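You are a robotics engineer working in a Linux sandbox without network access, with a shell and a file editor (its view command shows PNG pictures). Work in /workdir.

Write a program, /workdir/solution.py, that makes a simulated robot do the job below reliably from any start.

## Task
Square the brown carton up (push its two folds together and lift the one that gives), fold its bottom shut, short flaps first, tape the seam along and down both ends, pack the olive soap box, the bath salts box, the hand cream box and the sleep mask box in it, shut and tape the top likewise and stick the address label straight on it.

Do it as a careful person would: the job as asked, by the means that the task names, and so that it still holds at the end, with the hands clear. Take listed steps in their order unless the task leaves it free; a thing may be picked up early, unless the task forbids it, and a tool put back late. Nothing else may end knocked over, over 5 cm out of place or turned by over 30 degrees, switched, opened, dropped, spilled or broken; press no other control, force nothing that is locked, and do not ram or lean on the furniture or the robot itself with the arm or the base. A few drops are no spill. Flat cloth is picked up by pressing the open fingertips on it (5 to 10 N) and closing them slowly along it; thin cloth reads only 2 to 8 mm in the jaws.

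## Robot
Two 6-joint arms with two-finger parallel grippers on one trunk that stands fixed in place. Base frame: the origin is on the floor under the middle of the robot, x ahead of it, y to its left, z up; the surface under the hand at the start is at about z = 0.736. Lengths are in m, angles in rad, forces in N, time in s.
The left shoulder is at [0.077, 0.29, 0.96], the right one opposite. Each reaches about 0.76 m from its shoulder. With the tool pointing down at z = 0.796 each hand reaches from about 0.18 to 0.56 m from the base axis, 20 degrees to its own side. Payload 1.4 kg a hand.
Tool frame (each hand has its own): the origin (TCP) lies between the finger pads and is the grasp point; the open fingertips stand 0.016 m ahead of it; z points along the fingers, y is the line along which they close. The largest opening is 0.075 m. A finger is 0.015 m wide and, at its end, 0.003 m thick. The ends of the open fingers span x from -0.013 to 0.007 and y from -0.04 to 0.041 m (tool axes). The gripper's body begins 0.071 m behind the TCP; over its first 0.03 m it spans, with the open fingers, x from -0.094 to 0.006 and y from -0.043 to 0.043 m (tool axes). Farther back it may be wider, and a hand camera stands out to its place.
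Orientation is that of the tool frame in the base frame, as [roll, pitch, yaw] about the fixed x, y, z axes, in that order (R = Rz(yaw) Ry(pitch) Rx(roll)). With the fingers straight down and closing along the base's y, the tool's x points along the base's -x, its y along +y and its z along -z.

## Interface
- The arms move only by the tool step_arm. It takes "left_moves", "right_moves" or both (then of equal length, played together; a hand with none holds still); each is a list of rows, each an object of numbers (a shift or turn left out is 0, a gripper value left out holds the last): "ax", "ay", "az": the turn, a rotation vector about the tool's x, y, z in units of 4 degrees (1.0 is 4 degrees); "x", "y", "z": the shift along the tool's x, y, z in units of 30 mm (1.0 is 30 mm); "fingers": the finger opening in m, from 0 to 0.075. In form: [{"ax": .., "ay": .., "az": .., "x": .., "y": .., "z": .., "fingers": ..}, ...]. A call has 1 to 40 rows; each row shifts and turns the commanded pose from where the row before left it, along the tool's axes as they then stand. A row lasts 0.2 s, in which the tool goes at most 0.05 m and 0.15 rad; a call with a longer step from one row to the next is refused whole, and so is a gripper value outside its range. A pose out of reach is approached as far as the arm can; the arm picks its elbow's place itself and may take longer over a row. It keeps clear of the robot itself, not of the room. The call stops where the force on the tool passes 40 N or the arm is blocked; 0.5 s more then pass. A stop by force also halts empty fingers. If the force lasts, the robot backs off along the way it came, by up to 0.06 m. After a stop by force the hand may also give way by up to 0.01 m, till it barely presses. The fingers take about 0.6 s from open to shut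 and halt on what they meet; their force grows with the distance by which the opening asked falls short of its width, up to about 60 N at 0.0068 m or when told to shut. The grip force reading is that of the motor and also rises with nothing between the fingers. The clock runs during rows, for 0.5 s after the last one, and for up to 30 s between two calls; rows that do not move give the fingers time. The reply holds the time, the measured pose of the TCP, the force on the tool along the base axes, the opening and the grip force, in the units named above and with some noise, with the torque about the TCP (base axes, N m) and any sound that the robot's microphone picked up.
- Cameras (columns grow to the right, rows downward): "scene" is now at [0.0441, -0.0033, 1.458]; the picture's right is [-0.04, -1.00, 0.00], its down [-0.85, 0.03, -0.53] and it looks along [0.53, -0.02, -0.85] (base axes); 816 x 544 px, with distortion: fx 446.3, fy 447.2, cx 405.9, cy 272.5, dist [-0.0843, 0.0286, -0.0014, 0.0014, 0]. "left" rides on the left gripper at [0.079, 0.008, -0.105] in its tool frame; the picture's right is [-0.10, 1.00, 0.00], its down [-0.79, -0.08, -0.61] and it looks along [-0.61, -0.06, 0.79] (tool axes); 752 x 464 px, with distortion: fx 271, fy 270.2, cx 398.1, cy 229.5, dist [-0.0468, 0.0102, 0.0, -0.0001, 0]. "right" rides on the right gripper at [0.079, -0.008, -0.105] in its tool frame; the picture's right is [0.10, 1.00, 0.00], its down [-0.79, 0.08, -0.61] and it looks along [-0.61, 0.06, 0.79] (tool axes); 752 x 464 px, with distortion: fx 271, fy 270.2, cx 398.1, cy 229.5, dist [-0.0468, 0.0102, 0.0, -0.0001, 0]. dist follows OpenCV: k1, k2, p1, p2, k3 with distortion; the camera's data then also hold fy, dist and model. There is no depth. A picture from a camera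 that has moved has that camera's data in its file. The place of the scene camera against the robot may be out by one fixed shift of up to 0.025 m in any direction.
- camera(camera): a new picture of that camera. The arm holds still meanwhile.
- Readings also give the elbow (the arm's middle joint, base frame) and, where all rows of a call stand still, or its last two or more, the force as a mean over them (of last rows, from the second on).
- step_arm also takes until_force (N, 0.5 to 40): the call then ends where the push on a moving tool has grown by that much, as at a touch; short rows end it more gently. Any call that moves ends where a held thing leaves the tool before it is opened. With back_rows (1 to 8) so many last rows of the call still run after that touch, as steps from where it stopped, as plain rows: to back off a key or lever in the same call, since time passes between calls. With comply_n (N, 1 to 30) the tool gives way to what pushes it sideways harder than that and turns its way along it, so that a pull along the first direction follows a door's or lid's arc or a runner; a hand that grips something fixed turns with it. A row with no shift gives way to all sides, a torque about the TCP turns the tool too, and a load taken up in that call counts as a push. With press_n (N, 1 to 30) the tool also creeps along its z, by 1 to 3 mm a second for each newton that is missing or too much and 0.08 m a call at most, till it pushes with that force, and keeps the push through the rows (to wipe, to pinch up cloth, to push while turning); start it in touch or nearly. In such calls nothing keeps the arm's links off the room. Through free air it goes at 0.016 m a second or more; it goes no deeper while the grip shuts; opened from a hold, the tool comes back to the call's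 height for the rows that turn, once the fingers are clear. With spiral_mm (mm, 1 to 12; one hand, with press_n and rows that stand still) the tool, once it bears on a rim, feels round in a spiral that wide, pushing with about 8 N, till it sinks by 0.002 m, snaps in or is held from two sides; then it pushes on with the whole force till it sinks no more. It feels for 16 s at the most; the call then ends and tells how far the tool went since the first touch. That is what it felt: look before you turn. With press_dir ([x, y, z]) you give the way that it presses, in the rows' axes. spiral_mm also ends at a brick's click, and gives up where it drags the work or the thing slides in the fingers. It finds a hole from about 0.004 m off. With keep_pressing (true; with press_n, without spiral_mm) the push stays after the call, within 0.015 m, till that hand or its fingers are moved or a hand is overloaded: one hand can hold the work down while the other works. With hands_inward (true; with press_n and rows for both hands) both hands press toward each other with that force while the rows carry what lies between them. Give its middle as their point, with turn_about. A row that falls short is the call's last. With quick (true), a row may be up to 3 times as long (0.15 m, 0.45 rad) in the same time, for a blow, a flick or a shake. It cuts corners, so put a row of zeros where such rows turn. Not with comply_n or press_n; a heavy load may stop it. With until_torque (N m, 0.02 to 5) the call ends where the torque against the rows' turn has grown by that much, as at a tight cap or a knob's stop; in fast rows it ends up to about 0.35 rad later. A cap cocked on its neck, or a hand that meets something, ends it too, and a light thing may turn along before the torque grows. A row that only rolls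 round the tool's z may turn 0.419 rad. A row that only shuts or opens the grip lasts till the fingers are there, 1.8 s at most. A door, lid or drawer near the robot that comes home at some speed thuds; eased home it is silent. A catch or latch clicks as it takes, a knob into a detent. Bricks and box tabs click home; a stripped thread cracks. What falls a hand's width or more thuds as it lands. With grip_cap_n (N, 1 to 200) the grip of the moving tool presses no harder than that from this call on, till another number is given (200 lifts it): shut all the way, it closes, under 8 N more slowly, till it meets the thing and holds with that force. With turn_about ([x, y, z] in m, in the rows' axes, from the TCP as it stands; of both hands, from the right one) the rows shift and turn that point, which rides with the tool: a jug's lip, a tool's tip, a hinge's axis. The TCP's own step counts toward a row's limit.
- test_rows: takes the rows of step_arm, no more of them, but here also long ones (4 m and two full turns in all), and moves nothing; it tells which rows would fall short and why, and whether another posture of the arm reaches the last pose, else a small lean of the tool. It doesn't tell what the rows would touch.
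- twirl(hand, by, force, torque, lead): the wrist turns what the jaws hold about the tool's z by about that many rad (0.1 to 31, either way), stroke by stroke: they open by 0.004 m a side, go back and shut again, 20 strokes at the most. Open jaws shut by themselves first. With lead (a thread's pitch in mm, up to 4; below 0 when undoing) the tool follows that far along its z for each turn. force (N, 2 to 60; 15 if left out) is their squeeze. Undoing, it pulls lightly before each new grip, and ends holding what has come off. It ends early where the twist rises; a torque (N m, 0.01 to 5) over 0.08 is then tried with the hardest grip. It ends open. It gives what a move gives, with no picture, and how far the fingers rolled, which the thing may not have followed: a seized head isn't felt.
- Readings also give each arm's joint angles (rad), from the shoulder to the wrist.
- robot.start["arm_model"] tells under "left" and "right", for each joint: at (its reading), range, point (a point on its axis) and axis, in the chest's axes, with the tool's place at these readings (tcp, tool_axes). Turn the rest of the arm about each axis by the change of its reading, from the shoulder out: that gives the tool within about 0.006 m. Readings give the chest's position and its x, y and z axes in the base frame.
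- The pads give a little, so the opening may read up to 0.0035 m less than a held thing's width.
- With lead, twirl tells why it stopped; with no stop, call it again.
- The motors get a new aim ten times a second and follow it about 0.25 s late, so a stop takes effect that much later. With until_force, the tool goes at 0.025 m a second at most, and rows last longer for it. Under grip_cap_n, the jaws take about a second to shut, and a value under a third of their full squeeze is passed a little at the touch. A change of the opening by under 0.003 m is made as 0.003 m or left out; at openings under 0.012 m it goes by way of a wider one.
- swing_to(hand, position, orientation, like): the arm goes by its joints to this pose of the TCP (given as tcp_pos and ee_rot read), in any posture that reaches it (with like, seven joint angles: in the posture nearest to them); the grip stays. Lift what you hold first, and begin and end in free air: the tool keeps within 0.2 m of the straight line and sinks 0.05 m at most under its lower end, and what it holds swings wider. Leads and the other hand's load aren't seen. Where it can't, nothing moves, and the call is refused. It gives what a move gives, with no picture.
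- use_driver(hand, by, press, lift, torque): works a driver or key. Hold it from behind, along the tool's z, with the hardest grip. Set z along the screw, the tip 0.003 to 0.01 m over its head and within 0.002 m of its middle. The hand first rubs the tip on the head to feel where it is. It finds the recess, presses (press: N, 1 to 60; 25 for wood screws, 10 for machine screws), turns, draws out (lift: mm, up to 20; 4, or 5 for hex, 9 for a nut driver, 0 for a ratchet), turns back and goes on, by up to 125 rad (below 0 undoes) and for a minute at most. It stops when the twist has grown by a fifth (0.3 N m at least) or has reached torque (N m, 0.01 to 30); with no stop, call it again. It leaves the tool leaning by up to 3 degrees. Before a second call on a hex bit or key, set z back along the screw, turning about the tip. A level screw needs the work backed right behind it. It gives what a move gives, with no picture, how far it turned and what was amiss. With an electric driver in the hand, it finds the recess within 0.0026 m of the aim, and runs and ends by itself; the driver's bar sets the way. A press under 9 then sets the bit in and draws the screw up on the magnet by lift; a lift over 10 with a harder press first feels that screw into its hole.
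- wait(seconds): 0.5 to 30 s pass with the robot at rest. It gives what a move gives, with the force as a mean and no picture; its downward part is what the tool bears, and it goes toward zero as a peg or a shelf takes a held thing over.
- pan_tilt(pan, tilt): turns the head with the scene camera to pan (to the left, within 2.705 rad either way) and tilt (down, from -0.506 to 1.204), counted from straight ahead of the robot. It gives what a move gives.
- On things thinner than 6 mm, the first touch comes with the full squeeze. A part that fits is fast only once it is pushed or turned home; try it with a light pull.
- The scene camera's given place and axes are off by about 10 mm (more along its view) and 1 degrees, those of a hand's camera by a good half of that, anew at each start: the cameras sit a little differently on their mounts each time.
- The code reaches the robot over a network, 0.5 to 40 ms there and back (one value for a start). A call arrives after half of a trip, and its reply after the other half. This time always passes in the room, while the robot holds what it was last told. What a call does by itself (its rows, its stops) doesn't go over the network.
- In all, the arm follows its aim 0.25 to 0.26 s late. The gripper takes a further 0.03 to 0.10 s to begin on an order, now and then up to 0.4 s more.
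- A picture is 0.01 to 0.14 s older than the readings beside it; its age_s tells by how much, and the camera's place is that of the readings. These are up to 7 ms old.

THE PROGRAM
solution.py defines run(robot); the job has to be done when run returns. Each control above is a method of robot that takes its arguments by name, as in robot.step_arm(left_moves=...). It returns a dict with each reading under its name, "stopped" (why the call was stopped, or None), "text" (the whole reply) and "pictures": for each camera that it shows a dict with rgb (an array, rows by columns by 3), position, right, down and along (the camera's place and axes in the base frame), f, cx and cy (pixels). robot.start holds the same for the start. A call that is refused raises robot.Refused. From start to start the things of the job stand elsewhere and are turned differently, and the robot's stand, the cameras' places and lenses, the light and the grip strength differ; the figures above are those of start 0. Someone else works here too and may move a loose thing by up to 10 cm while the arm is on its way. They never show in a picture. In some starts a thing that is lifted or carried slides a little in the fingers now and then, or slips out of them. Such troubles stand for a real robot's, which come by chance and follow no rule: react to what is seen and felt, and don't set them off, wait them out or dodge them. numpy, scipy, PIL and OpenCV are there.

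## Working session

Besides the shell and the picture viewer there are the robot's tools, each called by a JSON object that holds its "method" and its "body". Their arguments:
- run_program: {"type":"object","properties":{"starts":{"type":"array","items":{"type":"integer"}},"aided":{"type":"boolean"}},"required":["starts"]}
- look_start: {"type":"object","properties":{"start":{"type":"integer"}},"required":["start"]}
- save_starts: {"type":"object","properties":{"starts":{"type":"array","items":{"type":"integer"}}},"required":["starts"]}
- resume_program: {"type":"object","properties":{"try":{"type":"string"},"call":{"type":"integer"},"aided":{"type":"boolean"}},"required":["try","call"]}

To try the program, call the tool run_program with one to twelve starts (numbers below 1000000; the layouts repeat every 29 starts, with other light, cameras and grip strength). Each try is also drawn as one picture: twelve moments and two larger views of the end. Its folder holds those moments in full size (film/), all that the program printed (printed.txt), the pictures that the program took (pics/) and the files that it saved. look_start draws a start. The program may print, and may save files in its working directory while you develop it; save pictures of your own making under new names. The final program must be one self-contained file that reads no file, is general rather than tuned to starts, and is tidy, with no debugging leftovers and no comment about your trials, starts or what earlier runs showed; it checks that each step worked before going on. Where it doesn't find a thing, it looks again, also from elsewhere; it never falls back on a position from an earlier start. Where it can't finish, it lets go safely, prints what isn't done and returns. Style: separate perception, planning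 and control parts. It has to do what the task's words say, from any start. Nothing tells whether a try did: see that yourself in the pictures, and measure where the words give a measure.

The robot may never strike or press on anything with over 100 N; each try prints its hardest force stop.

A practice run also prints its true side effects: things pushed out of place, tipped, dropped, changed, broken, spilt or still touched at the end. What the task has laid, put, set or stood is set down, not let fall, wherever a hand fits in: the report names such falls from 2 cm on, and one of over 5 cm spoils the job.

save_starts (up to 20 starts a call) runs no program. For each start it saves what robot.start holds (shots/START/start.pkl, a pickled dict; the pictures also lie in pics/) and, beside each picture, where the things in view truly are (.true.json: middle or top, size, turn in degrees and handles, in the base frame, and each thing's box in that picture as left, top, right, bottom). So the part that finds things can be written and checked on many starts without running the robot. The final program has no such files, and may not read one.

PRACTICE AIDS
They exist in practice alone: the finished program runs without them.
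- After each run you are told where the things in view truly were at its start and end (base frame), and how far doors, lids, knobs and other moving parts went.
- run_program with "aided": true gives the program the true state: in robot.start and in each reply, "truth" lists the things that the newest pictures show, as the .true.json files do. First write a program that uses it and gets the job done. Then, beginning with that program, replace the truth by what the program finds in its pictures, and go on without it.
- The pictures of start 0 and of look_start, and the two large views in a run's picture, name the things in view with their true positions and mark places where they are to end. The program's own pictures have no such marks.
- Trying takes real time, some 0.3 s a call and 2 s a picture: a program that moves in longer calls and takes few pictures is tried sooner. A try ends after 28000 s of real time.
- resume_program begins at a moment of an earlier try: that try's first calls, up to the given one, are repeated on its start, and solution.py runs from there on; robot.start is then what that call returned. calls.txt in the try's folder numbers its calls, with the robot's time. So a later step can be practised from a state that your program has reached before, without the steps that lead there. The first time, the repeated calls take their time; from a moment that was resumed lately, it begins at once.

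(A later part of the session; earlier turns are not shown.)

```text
truly, at the end (base frame, m): olive soap box middle [0.365, -0.052, 0.763], turned 88.0 degrees; brown carton inside top [0.384, -0.319, 0.832], turned 0.0 degrees; bath salts box middle [0.329, 0.107, 0.768], turned -108.0 degrees; hand cream box middle [0.44, -0.069, 0.763], turned 71.0 degrees; sleep mask box middle [0.442, 0.129, 0.761], turned -167.0 degrees; address label middle [0.563, -0.021, 0.824], turned -71.0 degrees; red tape gun middle [0.429, -0.565, 0.777], turned -19.0 degrees; brown carton left bottom flap middle [0.354, -0.362, 0.757], turned to 0.0 degrees (shut 90.0, open 0.0); brown carton front bottom flap middle [0.384, -0.365, 0.75], turned to 0.0 degrees (shut 90.0, open 0.0); note pad middle [0.346, -0.838, 0.755], turned -101.0 degrees; brown carton left wall middle [0.354, -0.274, 0.757], turned to 2.0 degrees (shut 90.0, open 0.0)
truly, parts that move: brown carton left wall turns from 90 (shut) to 0 (open) degrees: 2 at the start, 2 to 2 on the way, 2 at the end; brown carton left bottom flap turns from 90 (shut) to 0 (open) degrees: 0 at the start, 0 to 0 on the way, 0 at the end; brown carton front bottom flap turns from 90 (shut) to 0 (open) degrees: 0 at the start, 0 to 0 on the way, 0 at the end; brown carton left top flap turns from 90 (shut) to 0 (open) degrees: 0 at the start, 0 to 0 on the way, 0 at the end; brown carton front top flap turns from 90 (shut) to 0 (open) degrees: 0 at the start, 0 to 0 on the way, 0 at the end; brown carton back wall turns from 90 (shut) to 0 (open) degrees: 178 at the start, 178 to 178 on the way, 178 at the end; brown carton back bottom flap turns from 90 (shut) to 0 (open) degrees: 0 at the start, 0 to 0 on the way, 0 at the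 end; brown carton back top flap turns from 90 (shut) to 0 (open) degrees: 0 at the start, 0 to 0 on the way, 0 at the end
5 3 1 8 3 1 SNAP seen call 46
cpu 2

start 10: the program crashed; ended at 9 s after 6 calls; force stops 0; side effects: none; picture: runs/059_start10/film.png
truly, at the start (base frame, m): brown carton middle [0.544, -0.253, 0.749], turned -115.0 degrees; olive soap box middle [0.485, 0.015, 0.763], turned -82.0 degrees; brown carton inside top [0.504, -0.234, 0.831], turned -115.0 degrees; bath salts box middle [0.456, 0.103, 0.768], turned -1.0 degrees; hand cream box middle [0.59, -0.003, 0.763], turned -83.0 degrees; sleep mask box middle [0.618, 0.153, 0.761], turned 133.0 degrees; address label middle [0.706, -0.002, 0.823], turned -76.0 degrees; brown carton front bottom flap middle [0.462, -0.215, 0.749], turned to 0.0 degrees (shut 90.0, open 0.0); brown carton left bottom flap middle [0.478, -0.189, 0.756], turned to 0.0 degrees (shut 90.0, open 0.0); brown carton back bottom flap middle [0.394, -0.359, 0.759], turned to 0.0 degrees (shut 90.0, open 0.0); twine spool middle [0.58, 0.261, 0.79], turned -96.0 degrees; brown carton left wall middle [0.557, -0.226, 0.756], turned to 2.0 degrees (shut 90.0, open 0.0); brown carton back wall middle [0.477, -0.398, 0.759], turned to 178.0 degrees (shut 90.0, open 0.0)
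truly, at the end (base frame, m): brown carton middle [0.544, -0.253, 0.749], turned -115.0 degrees; olive soap box middle [0.485, 0.015, 0.763], turned -82.0 degrees; brown carton inside top [0.504, -0.234, 0.831], turned -115.0 degrees; bath salts box middle [0.456, 0.103, 0.768], turned -1.0 degrees; hand cream box middle [0.59, -0.003, 0.763], turned -83.0 degrees; address label middle [0.706, -0.002, 0.823], turned -76.0 degrees; brown carton right bottom flap middle [0.385, -0.388, 0.752], turned to -0.0 degrees (shut 90.0, open 0.0); brown carton back bottom flap middle [0.394, -0.359, 0.759], turned to 0.0 degrees (shut 90.0, open 0.0); brown carton right wall middle [0.464, -0.426, 0.752], turned to 2.0 degrees (shut 90.0, open 0.0); brown carton back wall middle [0.477, -0.398, 0.759], turned to 178.0 degrees (shut 90.0, open 0.0)
truly, parts that move: brown carton front bottom flap turns from 90 (shut) to 0 (open) degrees: 0 at the start, 0 to 0 on the way, 0 at the end; brown carton left bottom flap turns from 90 (shut) to 0 (open) degrees: 0 at the start, 0 to 0 on the way, 0 at the end; brown carton back bottom flap turns from 90 (shut) to 0 (open) degrees: 0 at the start, 0 to 0 on the way, 0 at the end; brown carton left wall turns from 90 (shut) to 0 (open) degrees: 2 at the start, 2 to 2 on the way, 2 at the end; brown carton back wall turns from 90 (shut) to 0 (open) degrees: 178 at the start, 178 to 178 on the way, 178 at the end; brown carton right bottom flap turns from 90 (shut) to 0 (open) degrees: -0 at the start, -0 to -0 on the way, -0 at the end; brown carton right wall turns from 90 (shut) to 0 (open) degrees: 2 at the start, 2 to 2 on the way, 2 at the end
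Traceback (most recent call last):
  File "solution.py", line 5, in run
    try: exp(Spy(robot))
         ~~~^^^^^^^^^^^^
  File "/workdir/dev/collect.py", line 11, in collect
    tg={'left':np.mean([t['centre'] for n,t in robot.T.items() if n.endswith('box')],0),'right':vec(*robot.T['red tape gun']['centre'])}
                                                                                                     ~~~~~~~^^^^^^^^^^^^^^^^
KeyError: 'red tape gun'

start 11: the program crashed; ended at 9 s after 6 calls; force stops 0; side effects: none; picture: runs/059_start11/film.png
truly, at the start (base frame, m): brown carton middle [0.532, -0.187, 0.738], turned -96.0 degrees; olive soap box middle [0.569, 0.157, 0.75], turned 138.0 degrees; brown carton inside top [0.487, -0.183, 0.819], turned -96.0 degrees; bath salts box middle [0.434, 0.136, 0.755], turned 27.0 degrees; hand cream box middle [0.615, -0.007, 0.75], turned -149.0 degrees; sleep mask box middle [0.412, 0.272, 0.748], turned -115.0 degrees; address label middle [0.661, 0.119, 0.811], turned -88.0 degrees; brown carton left bottom flap middle [0.448, -0.148, 0.744], turned to 0.0 degrees (shut 90.0, open 0.0); brown carton front bottom flap middle [0.441, -0.178, 0.738], turned to 0.0 degrees (shut 90.0, open 0.0); brown carton back bottom flap middle [0.425, -0.337, 0.747], turned to 0.0 degrees (shut 90.0, open 0.0); brown carton left wall middle [0.535, -0.157, 0.744], turned to 2.0 degrees (shut 90.0, open 0.0); brown carton back wall middle [0.516, -0.346, 0.747], turned to 178.0 degrees (shut 90.0, open 0.0); brown carton left top flap middle [0.622, -0.166, 0.744], turned to 0.0 degrees (shut 90.0, open 0.0); brown carton front top flap middle [0.623, -0.196, 0.738], turned to 0.0 degrees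 (shut 90.0, open 0.0); brown carton back top flap middle [0.606, -0.355, 0.747], turned to 0.0 degrees (shut 90.0, open 0.0); twine spool middle [0.529, 0.314, 0.782], turned -89.0 degrees
truly, at the end (base frame, m): brown carton middle [0.532, -0.187, 0.738], turned -96.0 degrees; olive soap box middle [0.569, 0.157, 0.75], turned 138.0 degrees; brown carton inside top [0.487, -0.183, 0.819], turned -96.0 degrees; bath salts box middle [0.434, 0.136, 0.755], turned 27.0 degrees; hand cream box middle [0.615, -0.007, 0.75], turned -149.0 degrees; sleep mask box middle [0.412, 0.272, 0.748], turned -115.0 degrees; address label middle [0.661, 0.119, 0.811], turned -88.0 degrees; brown carton right bottom flap middle [0.426, -0.367, 0.74], turned to -0.0 degrees (shut 90.0, open 0.0); brown carton back bottom flap middle [0.425, -0.337, 0.747], turned to 0.0 degrees (shut 90.0, open 0.0)
truly, parts that move: brown carton left bottom flap turns from 90 (shut) to 0 (open) degrees: 0 at the start, 0 to 0 on the way, 0 at the end; brown carton front bottom flap turns from 90 (shut) to 0 (open) degrees: 0 at the start, 0 to 0 on the way, 0 at the end; brown carton back bottom flap turns from 90 (shut) to 0 (open) degrees: 0 at the start, 0 to 0 on the way, 0 at the end; brown carton left wall turns from 90 (shut) to 0 (open) degrees: 2 at the start, 2 to 2 on the way, 2 at the end; brown carton back wall turns from 90 (shut) to 0 (open) degrees: 178 at the start, 178 to 178 on the way, 178 at the end; brown carton left top flap turns from 90 (shut) to 0 (open) degrees: 0 at the start, 0 to 0 on the way, 0 at the end; brown carton front top flap turns from 90 (shut) to 0 (open) degrees: 0 at the start, 0 to 0 on the way, 0 at the end; brown carton back top flap turns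 from 90 (shut) to 0 (open) degrees: 0 at the start, 0 to 0 on the way, 0 at the end
Traceback (most recent call last):
  File "solution.py", line 5, in run
    try: exp(Spy(robot))
         ~~~^^^^^^^^^^^^
  File "/workdir/dev/collect.py", line 11, in collect
    tg={'left':np.mean([t['centre'] for n,t in robot.T.items() if n.endswith('box')],0),'right':vec(*robot.T['red tape gun']['centre'])}
                                                                                                     ~~~~~~~^^^^^^^^^^^^^^^^
KeyError: 'red tape gun'
```

```bash
cd /workdir && ls && wc -l src/*.py dev/*.py && cat src/00_base.py
```

```text
dev
pics
runs
shots
solution.py
src
start0
tmp
  295 src/00_base.py
   45 src/05_things.py
  231 src/10_control.py
  161 src/20_pictures.py
  139 src/30_calib.py
  130 src/50_plan.py
    3 dev/build.py
   21 dev/collect.py
  280 dev/dev.py
   15 dev/dry.py
   82 dev/flatfit.py
   34 dev/ident.py
  149 dev/lib.py
   16 dev/v.py
   22 dev/view.py
   11 dev/vis.py
 1634 total
"""Make up a flat carton, pack four boxes in it, tape it and label it, with two arms.

The parts, in order: geometry and the robot's model, control, perception, planning, the job.
Poses are (position, rotation matrix) in the base frame; lengths are in m and angles in rad.
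"""
import itertools

import cv2
import numpy as np
from scipy import ndimage
from scipy.optimize import least_squares
from scipy.spatial import ConvexHull
from scipy.spatial.distance import cdist
from scipy.spatial.transform import Rotation

# ======================================================================================
# Geometry
# ======================================================================================

rad, deg, norm = np.radians, np.degrees, np.linalg.norm
X, Y, UP = np.eye(3)


def vec(*values):
    return np.array(values, float)


def unit(v):
    return np.asarray(v, float) / norm(v)


def level(v):
    """The horizontal direction of a vector."""
    return unit([v[0], v[1], 0.0])


def cross(a, b):
    return vec(a[1] * b[2] - a[2] * b[1], a[2] * b[0] - a[0] * b[2], a[0] * b[1] - a[1] * b[0])


def heading(v):
    return np.arctan2(v[1], v[0])


def wrap(angle, period=2 * np.pi):
    return (angle + period / 2) % period - period / 2


def rot_x(a):
    c, s = np.cos(a), np.sin(a)
    return np.array([[1, 0, 0], [0, c, -s], [0, s, c]])


def rot_y(a):
    c, s = np.cos(a), np.sin(a)
    return np.array([[c, 0, s], [0, 1, 0], [-s, 0, c]])


def rot_z(a):
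    c, s = np.cos(a), np.sin(a)
    return np.array([[c, -s, 0], [s, c, 0], [0, 0, 1]])


def turn(v):
    """The rotation matrix of a rotation vector."""
    return cv2.Rodrigues(np.asarray(v, float))[0]


def turn_of(R):
    """The rotation vector of a rotation matrix."""
    return Rotation.from_matrix(R).as_rotvec()


def compose(a, b):
    return a[0] + a[1] @ b[0], a[1] @ b[1]


def invert(a):
    return -a[1].T @ a[0], a[1].T


def place(pose, points):
    """Points given in a pose's frame, in the outer frame."""
    return pose[0] + np.asarray(points, float) @ pose[1].T


def local(pose, points):
    """Points given in the outer frame, in a pose's frame."""
    return (np.asarray(points, float) - pose[0]) @ pose[1]


def shifted(pose, by):
    return (pose[0] + by,) + pose[1:]


def swung(pose, pivot, rotation):
    """The pose turned about a point by a rotation vector."""
    Q = turn(rotation)
    return pivot + Q @ (pose[0] - pivot), Q @ pose[1]


def pushing(pose, force):
    """A pose in which the tool also pushes with a force."""
    return pose[0], pose[1], np.asarray(force, float)


def push_of(pose):
    return pose[2] if len(pose) > 2 else np.zeros(3)


def blend(a, b, t):
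    return a[0] + (b[0] - a[0]) * t, a[1] @ turn(turn_of(a[1].T @ b[1]) * t), push_of(a) + (push_of(b) - push_of(a)) * t


def apart(a, b):
    """Distance and angle between two poses."""
    return norm(a[0] - b[0]), np.arccos(np.clip((np.sum(a[1] * b[1]) - 1) / 2, -1, 1))


def search(ease, start, spread, enough=0.012, rounds=40, tries=3):
    """Numbers near `start` for which ease(numbers) is as large as can be, up to `enough`; and that ease.

    An evolution strategy that learns its spread, begun anew and wider if it ends short."""
    start, spread = np.array(start, float), np.array(spread, float)
    count, rng = len(start), np.random.default_rng(0)
    weights = unit(np.log(count + 4.5) - np.log(np.arange(1, count + 5))) ** 2

    def rated(z):
        value = ease(start + z * spread)
        return min(value, enough) - 0.001 * z @ z / count, value, z

    best = rated(np.zeros(count))
    for attempt in range(tries):
        middle, covariance = rng.normal(0, attempt / 2, count), np.eye(count) * (1 + attempt)
        for done in range(rounds):
            if best[1] >= enough and (done > 5 or not best[2].any()):
                break
            brood = sorted(map(rated, rng.multivariate_normal(middle, covariance, 2 * len(weights))), key=lambda r: -r[0])
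            best = max(best, brood[0], key=lambda r: r[0])
            steps = np.array([z for _, _, z in brood[:len(weights)]]) - middle
            middle, covariance = middle + weights @ steps, 0.8 * covariance + 0.2 * (steps.T * weights) @ steps
        if best[1] > enough / 3:
            break
    return start + best[2] * spread, best[1]


# ======================================================================================
# The robot's model
# ======================================================================================

HANDS = ("left", "right")
SIDE = {"left": 1, "right": -1}
OTHER = {"left": "right", "right": "left"}
DOWN = np.diag([-1.0, 1.0, -1.0])
OPEN = 0.075
TIP = vec(0.0, 0.0, 0.016)                    # end of the fingers, tool frame
JOINT_MIN = vec(-2.58, -1.535, 0.035, -1.535, 0.035, -2.059)
JOINT_MAX = vec(2.58, 2.059, 3.054, 1.535, 3.106, 2.059)
UPPER_ARM, FOREARM, WRIST_LINK = 0.264, vec(0.245, 0.0, 0.06), 0.074
WRIST_TO_TCP = vec(0.044, 0.0, 0.1663)
STIFFNESS = vec(80.0, 80.0, 80.0, 10.0, 10.0, 10.0)   # of the motors, N m per rad
FLEX = vec(1.2, 1.2, 1.2, 9.0, 8.0, 8.0) * 1e-3   # sag that the motors miss, rad per N m of the arm's weight
GIVE = 0.5 * FLEX                                 # the same for loads on the tool


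# Balls (x, y, z, radius) that cover one finger, from its inner face outward, and the rest of the hand.
FINGER_BALLS = np.array([(0.001, 0.001, 0.012, 0.004), (-0.004, 0.003, 0.002, 0.005)]
                        + [(x, 0.006, -0.012, 0.0065) for x in (-0.002, -0.018)]
                        + [(x, 0.01, -0.03, 0.0105) for x in (-0.006, -0.023, -0.04)]
                        + [(x, 0.018, -0.057, 0.0165) for x in (-0.011, -0.042, -0.073)])
HAND_BALLS = np.array([(x, y, -0.086, 0.017) for x in (-0.079, -0.056, -0.032, -0.009) for y in (-0.029, 0.0, 0.029)]
                      + [(x, 0.0, -0.123, 0.01) for x in (0.0, 0.02, 0.04, 0.06)] + [(0.089, 0.0, -0.121, 0.02)]
                      + [(-0.044, 0.0, z, 0.031) for z in (-0.115, -0.14, -0.166)])
FOREARM_BALLS = np.array([(x, 0.0, 0.06, 0.038) for x in (0.245, 0.205, 0.165)]
                         + [(0.125, 0.0, 0.053, 0.04), (0.085, 0.0, 0.046, 0.046), (0.04, 0.0, 0.04, 0.055), (0.0, 0.0, 0.0, 0.05)])


def hand_balls(width):
    finger = FINGER_BALLS + (0.0, width / 2, 0.0, 0.0)
    return np.vstack([finger, finger * (1, -1, 1, 1), HAND_BALLS])


class Arm:
    """The links of one arm, with its shoulder shifted from the nominal place."""

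    def __init__(self, hand, shift=(0.0, 0.0, 0.0)):
        self.side = SIDE[hand]
        self.shoulder = vec(0.06, 0.3 * self.side, 0.96) + shift

    def chain(self, q):
        """Tool pose, and a point and the axis of each joint."""
        s = self.side
        R1 = rot_z(-s * q[0])
        p2 = self.shoulder + 0.02 * R1[:, 0]
        p3 = p2 + R1 @ vec(np.sin(q[1]), 0, np.cos(q[1])) * UPPER_ARM
        p4 = p3 + R1 @ rot_y(q[1] + q[2] - np.pi / 2) @ FOREARM
        R4 = R1 @ rot_y(q[1] + q[2] + q[3] - np.pi)
        p5 = p4 - WRIST_LINK * R4[:, 2]
        R5 = R4 @ rot_x(s * (q[4] - np.pi / 2))
        R = R5 @ rot_z(s * q[5]) @ DOWN
        points = np.array([self.shoulder, p2, p3, p4, p5, p5])
        axes = np.array([-s * UP, R1[:, 1], R1[:, 1], R1[:, 1], s * R4[:, 0], s * R5[:, 2]])
        return (p5 + R @ WRIST_TO_TCP, R), points, axes

    def forward(self, q):
        return self.chain(q)[0]

    def inverse(self, pose):
        """Joint angles for a tool pose, and by how far the arm is too short (it is stretched then)."""
        s = self.side
        w = pose[0] - pose[1] @ WRIST_TO_TCP - self.shoulder
        yaw = heading(w)
        R = rot_z(-yaw) @ pose[1]
        pitch = np.arctan2(R[0, 2], R[2, 2])
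        r = np.hypot(w[0], w[1]) - 0.02 - WRIST_LINK * np.sin(pitch)
        z = w[2] - WRIST_LINK * np.cos(pitch)
        fore, d = norm(FOREARM), max(np.hypot(r, z), 1e-6)
        c = (d * d + UPPER_ARM ** 2 - fore ** 2) / (2 * d * UPPER_ARM)
        q2 = np.arctan2(r, z) - np.arccos(min(max(c, -1), 1))
        q3 = np.arctan2(r - UPPER_ARM * np.sin(q2), z - UPPER_ARM * np.cos(q2)) + np.arctan2(FOREARM[2], FOREARM[0]) - q2
        M = rot_y(pitch - np.pi).T @ R @ DOWN
        q = vec(-s * yaw, q2, q3 % (2 * np.pi), wrap(pitch - q2 - q3),
                np.pi / 2 + s * np.arctan2(-M[1, 2], M[2, 2]), s * np.arctan2(-M[0, 1], M[0, 0]))
        return q, d - UPPER_ARM - fore

    def joints(self, pose):
        return self.inverse(pose)[0]

    def jacobian(self, q, at):
        """How a point of the tool moves with each joint, 3 by 6."""
        pose, points, axes = self.chain(q)
        return np.cross(axes, place(pose, at) - points).T

    def balls(self, q, width):
        """Centres and radii of balls that cover the fingers, the hand and the arm, in that order."""
        pose, points, axes = self.chain(q)
        p2, p3, p4, p5 = points[1:5]
        hand, wrist = hand_balls(width), self.side * axes[4]
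        forearm = (p3, rot_z(-self.side * q[0]) @ rot_y(q[1] + q[2] - np.pi / 2))
        centres = [place(pose, hand[:, :3]), p5 + 0.055 * wrist, p5 + 0.025 * wrist, (p4 + p5) / 2 + 0.03 * wrist,
                   place(forearm, FOREARM_BALLS[:, :3]), p3 + np.outer((0.2, 0.4, 0.6, 0.8), p2 - p3)]
        return np.vstack(centres), np.r_[hand[:, 3], 0.037, 0.033, 0.033, FOREARM_BALLS[:, 3], [0.042] * 4]

    def gravity_torques(self, q):
        (_, R), points, axes = self.chain(q)
        p2, p3, p4, p5 = points[1:5]
        centres = np.array([p2, (p2 + p3) / 2, (p3 + p4) / 2, 0.3 * p4 + 0.7 * p5, p5 + 0.03 * R[:, 2], p5 + 0.085 * R[:, 2]])
        weights = 9.81 * vec(0.0, 1.24, 0.85, 0.46, 0.35, 0.51)
        arms = np.cumsum((weights[:, None] * centres)[::-1], 0)[::-1] - np.cumsum(weights[::-1])[::-1, None] * points
        return arms[:, 0] * axes[:, 1] - arms[:, 1] * axes[:, 0]


NOMINAL = {hand: Arm(hand) for hand in HANDS}


class TrueArm(Arm):
    """An arm as it really is: its joints are off from their readings and give under its weight."""

    def __init__(self, hand, shift=(0.0, 0.0, 0.0), offset=(0.0,) * 6):
        super().__init__(hand, shift)
        self.offset = np.array(offset)

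    def from_reading(self, q):
        return q + self.offset + FLEX * self.gravity_torques(q)

    def to_reading(self, q):
        return q - self.offset - FLEX * self.gravity_torques(q)

    def margin(self, q, short):
        return min((q - self.offset - JOINT_MIN).min(), (JOINT_MAX - q + self.offset).min(), -12.0 * (short + 0.002))

    def slack(self, pose):
        """How far inside the arm's reach a pose is, in rad of the tightest joint; below 0 is outside."""
        return self.margin(*self.inverse(pose))


def tool(yaw=0.0, pitch=0.0, roll=0.0):
    """Tool rotation from degrees: pitch 0 points down and 90 level, toward the heading yaw."""
    return rot_z(rad(yaw)) @ rot_y(-rad(pitch)) @ DOWN @ rot_z(rad(roll))


def pointing(z, y):
    """The tool rotation with the fingers along z that closes as nearly along y as it can."""
    z = unit(z)
    x = unit(cross(y, z))
    return np.column_stack([x, cross(z, x), z])


def holding(point, R, at=TIP):
    """The tool pose with rotation R that brings its own point `at` to a point."""
    return np.asarray(point, float) - R @ at, R


class Unfinished(Exception):
    """A step cannot be done; the text says which."""
```

```bash
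cd /workdir && cat src/05_things.py src/10_control.py
```

```text
# ======================================================================================
# The things' models
# ======================================================================================

LONG, SHORT, BOARD = 0.22, 0.16, 0.004        # the carton's inner length and width, its board
FLAP = 0.081
LONG_HINGE, SHORT_HINGE = 0.0505, 0.0465      # from the middle of the walls to the flaps' creases
INSET = 0.003                                 # of a flap's side from its wall's corner
NEAR, RIGHT, FAR, LEFT = range(4)             # the walls of the standing carton
END_WALL = {"left": LEFT, "right": RIGHT}
UPPER, LOWER = range(2)
SQUARE = np.pi / 2
FLAT_HALF = vec((LONG + SHORT) / 2, LONG_HINGE + FLAP, 0.007)


class Carton:
    """Four hinged walls round the z axis, the long ones along x, with a flap at either end of each.

    `angle` is that of the near left corner. A flap is at 0 in line with its wall and at SQUARE when shut."""

    def __init__(self, pose, angle=SQUARE, flaps=None):
        self.pose, self.angle = pose, angle
        self.flaps = np.zeros((2, 4)) if flaps is None else np.array(flaps, float)

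    def wall(self, wall):
        """A wall's frame: in the middle of its board, x along it, y inward and z along the carton's axis."""
        slant = vec(np.cos(self.angle), np.sin(self.angle), 0.0)
        middle = (-SHORT * slant, LONG * X, SHORT * slant, -LONG * X)[wall] / 2
        R = rot_z(np.pi * (wall // 2) + self.angle * (wall % 2))
        return compose(self.pose, (middle - BOARD / 2 * R[:, 1], R))

    def flap(self, wall, end=UPPER, angle=None):
        """A flap's frame: in the middle of its crease, x along that, y inward and z to its free edge."""
        angle = self.flaps[end, wall] if angle is None else angle
        R = rot_y(np.pi * end)
        return compose(self.wall(wall), ((LONG_HINGE, SHORT_HINGE)[wall % 2] * R[:, 2], R @ rot_x(-angle)))

    def panels(self):
        """The walls, the upper flaps and the lower flaps, as boxes: pose and half sizes."""
        halves = [vec((LONG, SHORT)[wall % 2] / 2, BOARD / 2, (LONG_HINGE, SHORT_HINGE)[wall % 2]) for wall in range(4)]
        return [(self.wall(wall), halves[wall]) for wall in range(4)] + [
            (compose(self.flap(wall, end), (FLAP / 2 * UP, np.eye(3))), vec(halves[wall][0] - INSET, BOARD / 2, FLAP / 2))
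            for end in (UPPER, LOWER) for wall in range(4)]


# ======================================================================================
# Control: moving the arms and taking pictures
# ======================================================================================

class View:
    """A picture with its camera."""

    def __init__(self, name, picture, q, give, widths):
        self.name, self.q, self.give, self.widths, self.rgb = name, q, give, widths, picture["rgb"]
        self.told = (np.array(picture["position"], float),
                     Rotation.from_matrix(np.column_stack([picture[k] for k in ("right", "down", "along")])).as_matrix())
        self.pose, self.hands, self.balls = self.told, {}, {}
        self.focal = vec(picture["f"], picture.get("fy", picture["f"]))
        self.centre = vec(picture["cx"], picture["cy"])
        self.dist = np.array(picture.get("dist", np.zeros(5)), float)

    def _distortion(self, x, y):
        k1, k2, p1, p2, k3 = self.dist
        r = np.minimum(x * x + y * y, 4.0)
        return 1 + r * (k1 + r * (k2 + r * k3)), 2 * p1 * x * y + p2 * (r + 2 * x * x), p1 * (r + 2 * y * y) + 2 * p2 * x * y

    def project(self, points, pose=None):
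        P = local(pose or self.pose, points)
        depth = np.maximum(P[..., 2], 1e-3)
        x, y = P[..., 0] / depth, P[..., 1] / depth
        gain, dx, dy = self._distortion(x, y)
        return np.stack([x * gain + dx, y * gain + dy], -1) * self.focal + self.centre

    def rays(self, pixels):
        xd, yd = np.moveaxis((np.asarray(pixels, float) - self.centre) / self.focal, -1, 0)
        x, y = xd, yd
        for _ in range(10):
            gain, dx, dy = self._distortion(x, y)
            x, y = (xd - dx) / gain, (yd - dy) / gain
        return np.stack([x, y, np.ones_like(x)], -1) @ self.pose[1].T

    def at_height(self, pixels, z):
        rays = self.rays(pixels)
        return self.pose[0] + rays * (z - self.pose[0][2]) / rays[..., 2:]


class Rig:
    """The robot, moved in true poses: makes up for the readings' errors, friction, loads and pushes."""

    ROW_SHIFT, ROW_TURN = 0.044, 0.135

    def __init__(self, robot):
        self.robot, self.reading = robot, robot.start
        self.arm = {hand: TrueArm(hand) for hand in HANDS}
        self.mount = {name: np.zeros(6) for name in HANDS + ("scene",)}
        self.home = {hand: self.read_joints(hand) for hand in HANDS}
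        self.sent = {hand: self.read_pose(hand) for hand in HANDS}
        self.aim = {hand: self.pose(hand) for hand in HANDS}
        self.lead = {hand: np.zeros(6) for hand in HANDS}
        self.trim = {hand: np.zeros(6) for hand in HANDS}
        self.load = {hand: (0.0, TIP) for hand in HANDS}
        self.point = {hand: TIP for hand in HANDS}
        self.held = {hand: np.zeros((0, 4)) for hand in HANDS}

    def call(self, name, **arguments):
        reply = getattr(self.robot, name)(**arguments)
        if "left_tcp_pos" in reply:
            self.reading = reply
        return reply

    def read_pose(self, hand):
        return (np.array(self.reading[hand + "_tcp_pos"]),
                Rotation.from_euler("xyz", self.reading[hand + "_ee_rot"]).as_matrix())

    def read_joints(self, hand):
        coarse = np.array(self.reading[hand + "_joint angles"])[[0, 1, 3, 4, 5, 6]]
        fine = NOMINAL[hand].joints(self.read_pose(hand))
        return fine if np.abs(fine - coarse).max() < 0.02 else coarse

    def torques(self, hand):
        """What loads the motors, from how far they are off their commands."""
        return STIFFNESS * np.clip(self.read_joints(hand) - NOMINAL[hand].joints(self.sent[hand]), -0.4, 0.4)

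    def joints(self, hand):
        return self.arm[hand].from_reading(self.read_joints(hand)) + GIVE * self.torques(hand)

    def pose(self, hand):
        return self.arm[hand].forward(self.joints(hand))

    def width(self, hand):
        return self.reading[hand + "_grip_width"]

    def where(self, hand):
        """The place of the hand's working point."""
        return place(self.pose(hand), self.point[hand])

    def lag(self, hand):
        """Where the working point is, less where it was aimed."""
        return self.where(hand) - place(self.aim[hand], self.point[hand])

    def push(self, hand):
        """The force that the working point exerts, from the motors' loads."""
        arm, q, (weight, centre) = self.arm[hand], self.joints(hand), self.load[hand]
        torques = -self.torques(hand) - STIFFNESS * self.lead[hand] - arm.jacobian(q, centre).T @ (weight * UP)
        trust = 1 / vec(0.4, 0.6, 0.5, 0.07, 0.07, 0.07)
        return np.linalg.lstsq(arm.jacobian(q, self.point[hand]).T * trust[:, None], torques * trust, rcond=None)[0]

    def look(self, name="scene"):
        picture = self.call("camera", camera=name)["pictures"][name]
        view = View(name, picture, {hand: self.read_joints(hand) for hand in HANDS},
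                    {hand: GIVE * self.torques(hand) for hand in HANDS}, {hand: self.width(hand) for hand in HANDS})
        self.correct(view)
        return view

    def correct(self, view, hands=HANDS):
        """Give a view the true poses of its camera and of the hands."""
        for hand in hands:
            q = self.arm[hand].from_reading(view.q[hand]) + view.give[hand]
            view.hands[hand] = self.arm[hand].forward(q)
            if hands is HANDS:
                view.balls[hand] = self.arm[hand].balls(q, view.widths[hand])
        mount = self.mount[view.name]
        view.pose = compose(view.told, (mount[:3], turn(mount[3:])))
        if view.name != "scene":
            view.pose = compose(view.hands[view.name], compose(invert(NOMINAL[view.name].forward(view.q[view.name])), view.pose))

    def turn_head(self, pan, tilt):
        self.call("pan_tilt", pan=float(pan), tilt=float(tilt))

    def wait(self, seconds):
        self.call("wait", seconds=float(seconds))

    def strain(self, hand, q, force):
        """How far the commands must lie beyond these joint angles to carry the hand's load and push with a force."""
        arm, (weight, centre) = self.arm[hand], self.load[hand]
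        return (arm.jacobian(q, centre).T @ (weight * UP) + arm.jacobian(q, self.point[hand]).T @ force) * (1 / STIFFNESS + GIVE)

    def _commands(self, hand, poses):
        """What to command for these true poses, with the lead that overcomes each joint's friction."""
        arm = self.arm[hand]
        before, lead, commands, leads = arm.joints(self.aim[hand]), self.lead[hand], [], []
        for pose in poses:
            q = arm.joints(pose)
            friction = vec(0.005, 0.006, 0.009, 0.009, 0.007, 0.006)
            friction[1] += 0.0011 * abs(arm.gravity_torques(q)[1])
            lead = np.clip(lead + 3.0 * (q - before), -friction, friction)
            wanted = arm.to_reading(q) + lead + self.trim[hand] + self.strain(hand, q, push_of(pose))
            wanted[2] = max(wanted[2], 0.3)
            commands.append(NOMINAL[hand].forward(np.clip(wanted, JOINT_MIN + 0.003, JOINT_MAX - 0.003)))
            leads.append(lead)
            before = q
        return commands, leads

    def anchor(self, hand):
        """Make the robot's commanded pose known again, where the hand now is."""
        self.aim[hand], self.lead[hand], self.trim[hand] = self.pose(hand), np.zeros(6), np.zeros(6)
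        command = self._commands(hand, [self.aim[hand]])[0][0]
        try:
            self.call("swing_to", hand=hand, position=command[0].tolist(), like=self.reading[hand + "_joint angles"],
                      orientation=Rotation.from_matrix(command[1]).as_euler("xyz").tolist())
            self.sent[hand] = command
        except self.robot.Refused:
            self.sent[hand] = self.read_pose(hand)

    def follow(self, paths, fingers=None, hold=0):
        """Play a pose per row for each hand named. False if the robot stopped on the way."""
        count = max(len(path) for path in paths.values()) + hold
        paths = {hand: list(path) + [path[-1]] * (count - len(path)) for hand, path in paths.items()}
        plans = {hand: self._commands(hand, path) for hand, path in paths.items()}
        steps = []
        for i in range(count):
            ends = {hand: (plan[0][i - 1] if i else self.sent[hand], plan[0][i]) for hand, plan in plans.items()}
            parts = int(max(np.max(np.divide(apart(*pair), (0.049, 0.147))) for pair in ends.values())) + 1
            steps += [(i, {hand: blend(*pair, (k + 1) / parts) for hand, pair in ends.items()}) for k in range(parts)]
        for first in range(0, len(steps), 40):
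            moves = {hand + "_moves": [] for hand in paths}
            for i, step in steps[first:first + 40]:
                for hand, command in step.items():
                    shift, R = compose(invert(self.sent[hand]), command)
                    row = dict(zip(("x", "y", "z", "ax", "ay", "az"), np.r_[shift / 0.03, deg(turn_of(R)) / 4].tolist()))
                    if fingers and hand in fingers:
                        row["fingers"] = float(np.clip(fingers[hand], 0.0, OPEN))
                    moves[hand + "_moves"].append(row)
                    self.sent[hand], self.aim[hand], self.lead[hand] = command, paths[hand][i], plans[hand][1][i]
            reply = self.call("step_arm", **moves)
            if reply["stopped"] or "out of reach" in reply["text"]:
                for hand in paths:
                    self.sent[hand] = self.read_pose(hand)
                    self.anchor(hand)
                return False
        return True

    def move(self, step=0.03, fingers=None, hold=0, **ways):
        """Move each hand named in straight lines through its poses, the hands in step with each other."""
        ways = {hand: way if isinstance(way, list) else [way] for hand, way in ways.items()}
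        legs = max(len(way) for way in ways.values())
        ways = {hand: [self.aim[hand]] + way + [way[-1]] * (legs - len(way)) for hand, way in ways.items()}
        limit = (min(step, self.ROW_SHIFT), min(5 * step, self.ROW_TURN))
        paths = {hand: [] for hand in ways}
        for i in range(legs):
            rows = 1 + int(max(max(*np.divide(apart(way[i], way[i + 1]), limit), norm(push_of(way[i]) - push_of(way[i + 1])) / 3)
                               for way in ways.values()))
            for hand, way in ways.items():
                paths[hand] += [blend(way[i], way[i + 1], (k + 1) / rows) for k in range(rows)]
        return self.follow(paths, fingers, hold)

    def sweep(self, step=0.04, fingers=None, **ways):
        """Move each hand named evenly in its joints through these joint angles: for long ways through free air."""
        limit = (min(step, self.ROW_SHIFT), min(5 * step, self.ROW_TURN))
        paths = {}
        for hand, way in ways.items():
            arm, path = self.arm[hand], [self.aim[hand]]
            for a, b in zip([arm.joints(self.aim[hand])] + way, way):
                dense = [arm.forward(a + (b - a) * t) for t in np.linspace(0, 1, 2 + int(np.abs(b - a).max() / 0.015))]
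                for pose, following in zip(dense[1:], dense[2:]):
                    if np.max(np.divide(apart(path[-1], following), limit)) > 1:
                        path.append(pose)
                path += [dense[-1]] * 2
            paths[hand] = path[1:-1]
        return self.follow(paths, fingers)

    def grip(self, rows=4, **openings):
        return self.follow({hand: [self.aim[hand]] * rows for hand in openings}, openings)

    def settle(self, *hands, rounds=2, within=0.0015):
        """In free air: trim the commands until the hands are where they are aimed."""
        for _ in range(rounds):
            off = [hand for hand in hands if norm(self.lag(hand)) > within or apart(self.pose(hand), self.aim[hand])[1] > 0.012]
            if not off:
                return
            for hand in off:
                error = self.arm[hand].joints(self.aim[hand]) - self.joints(hand)
                self.trim[hand], self.lead[hand] = np.clip(self.trim[hand] + error, -0.25, 0.25), self.lead[hand] + 3 * error
            self.follow({hand: [self.aim[hand]] for hand in off})
```

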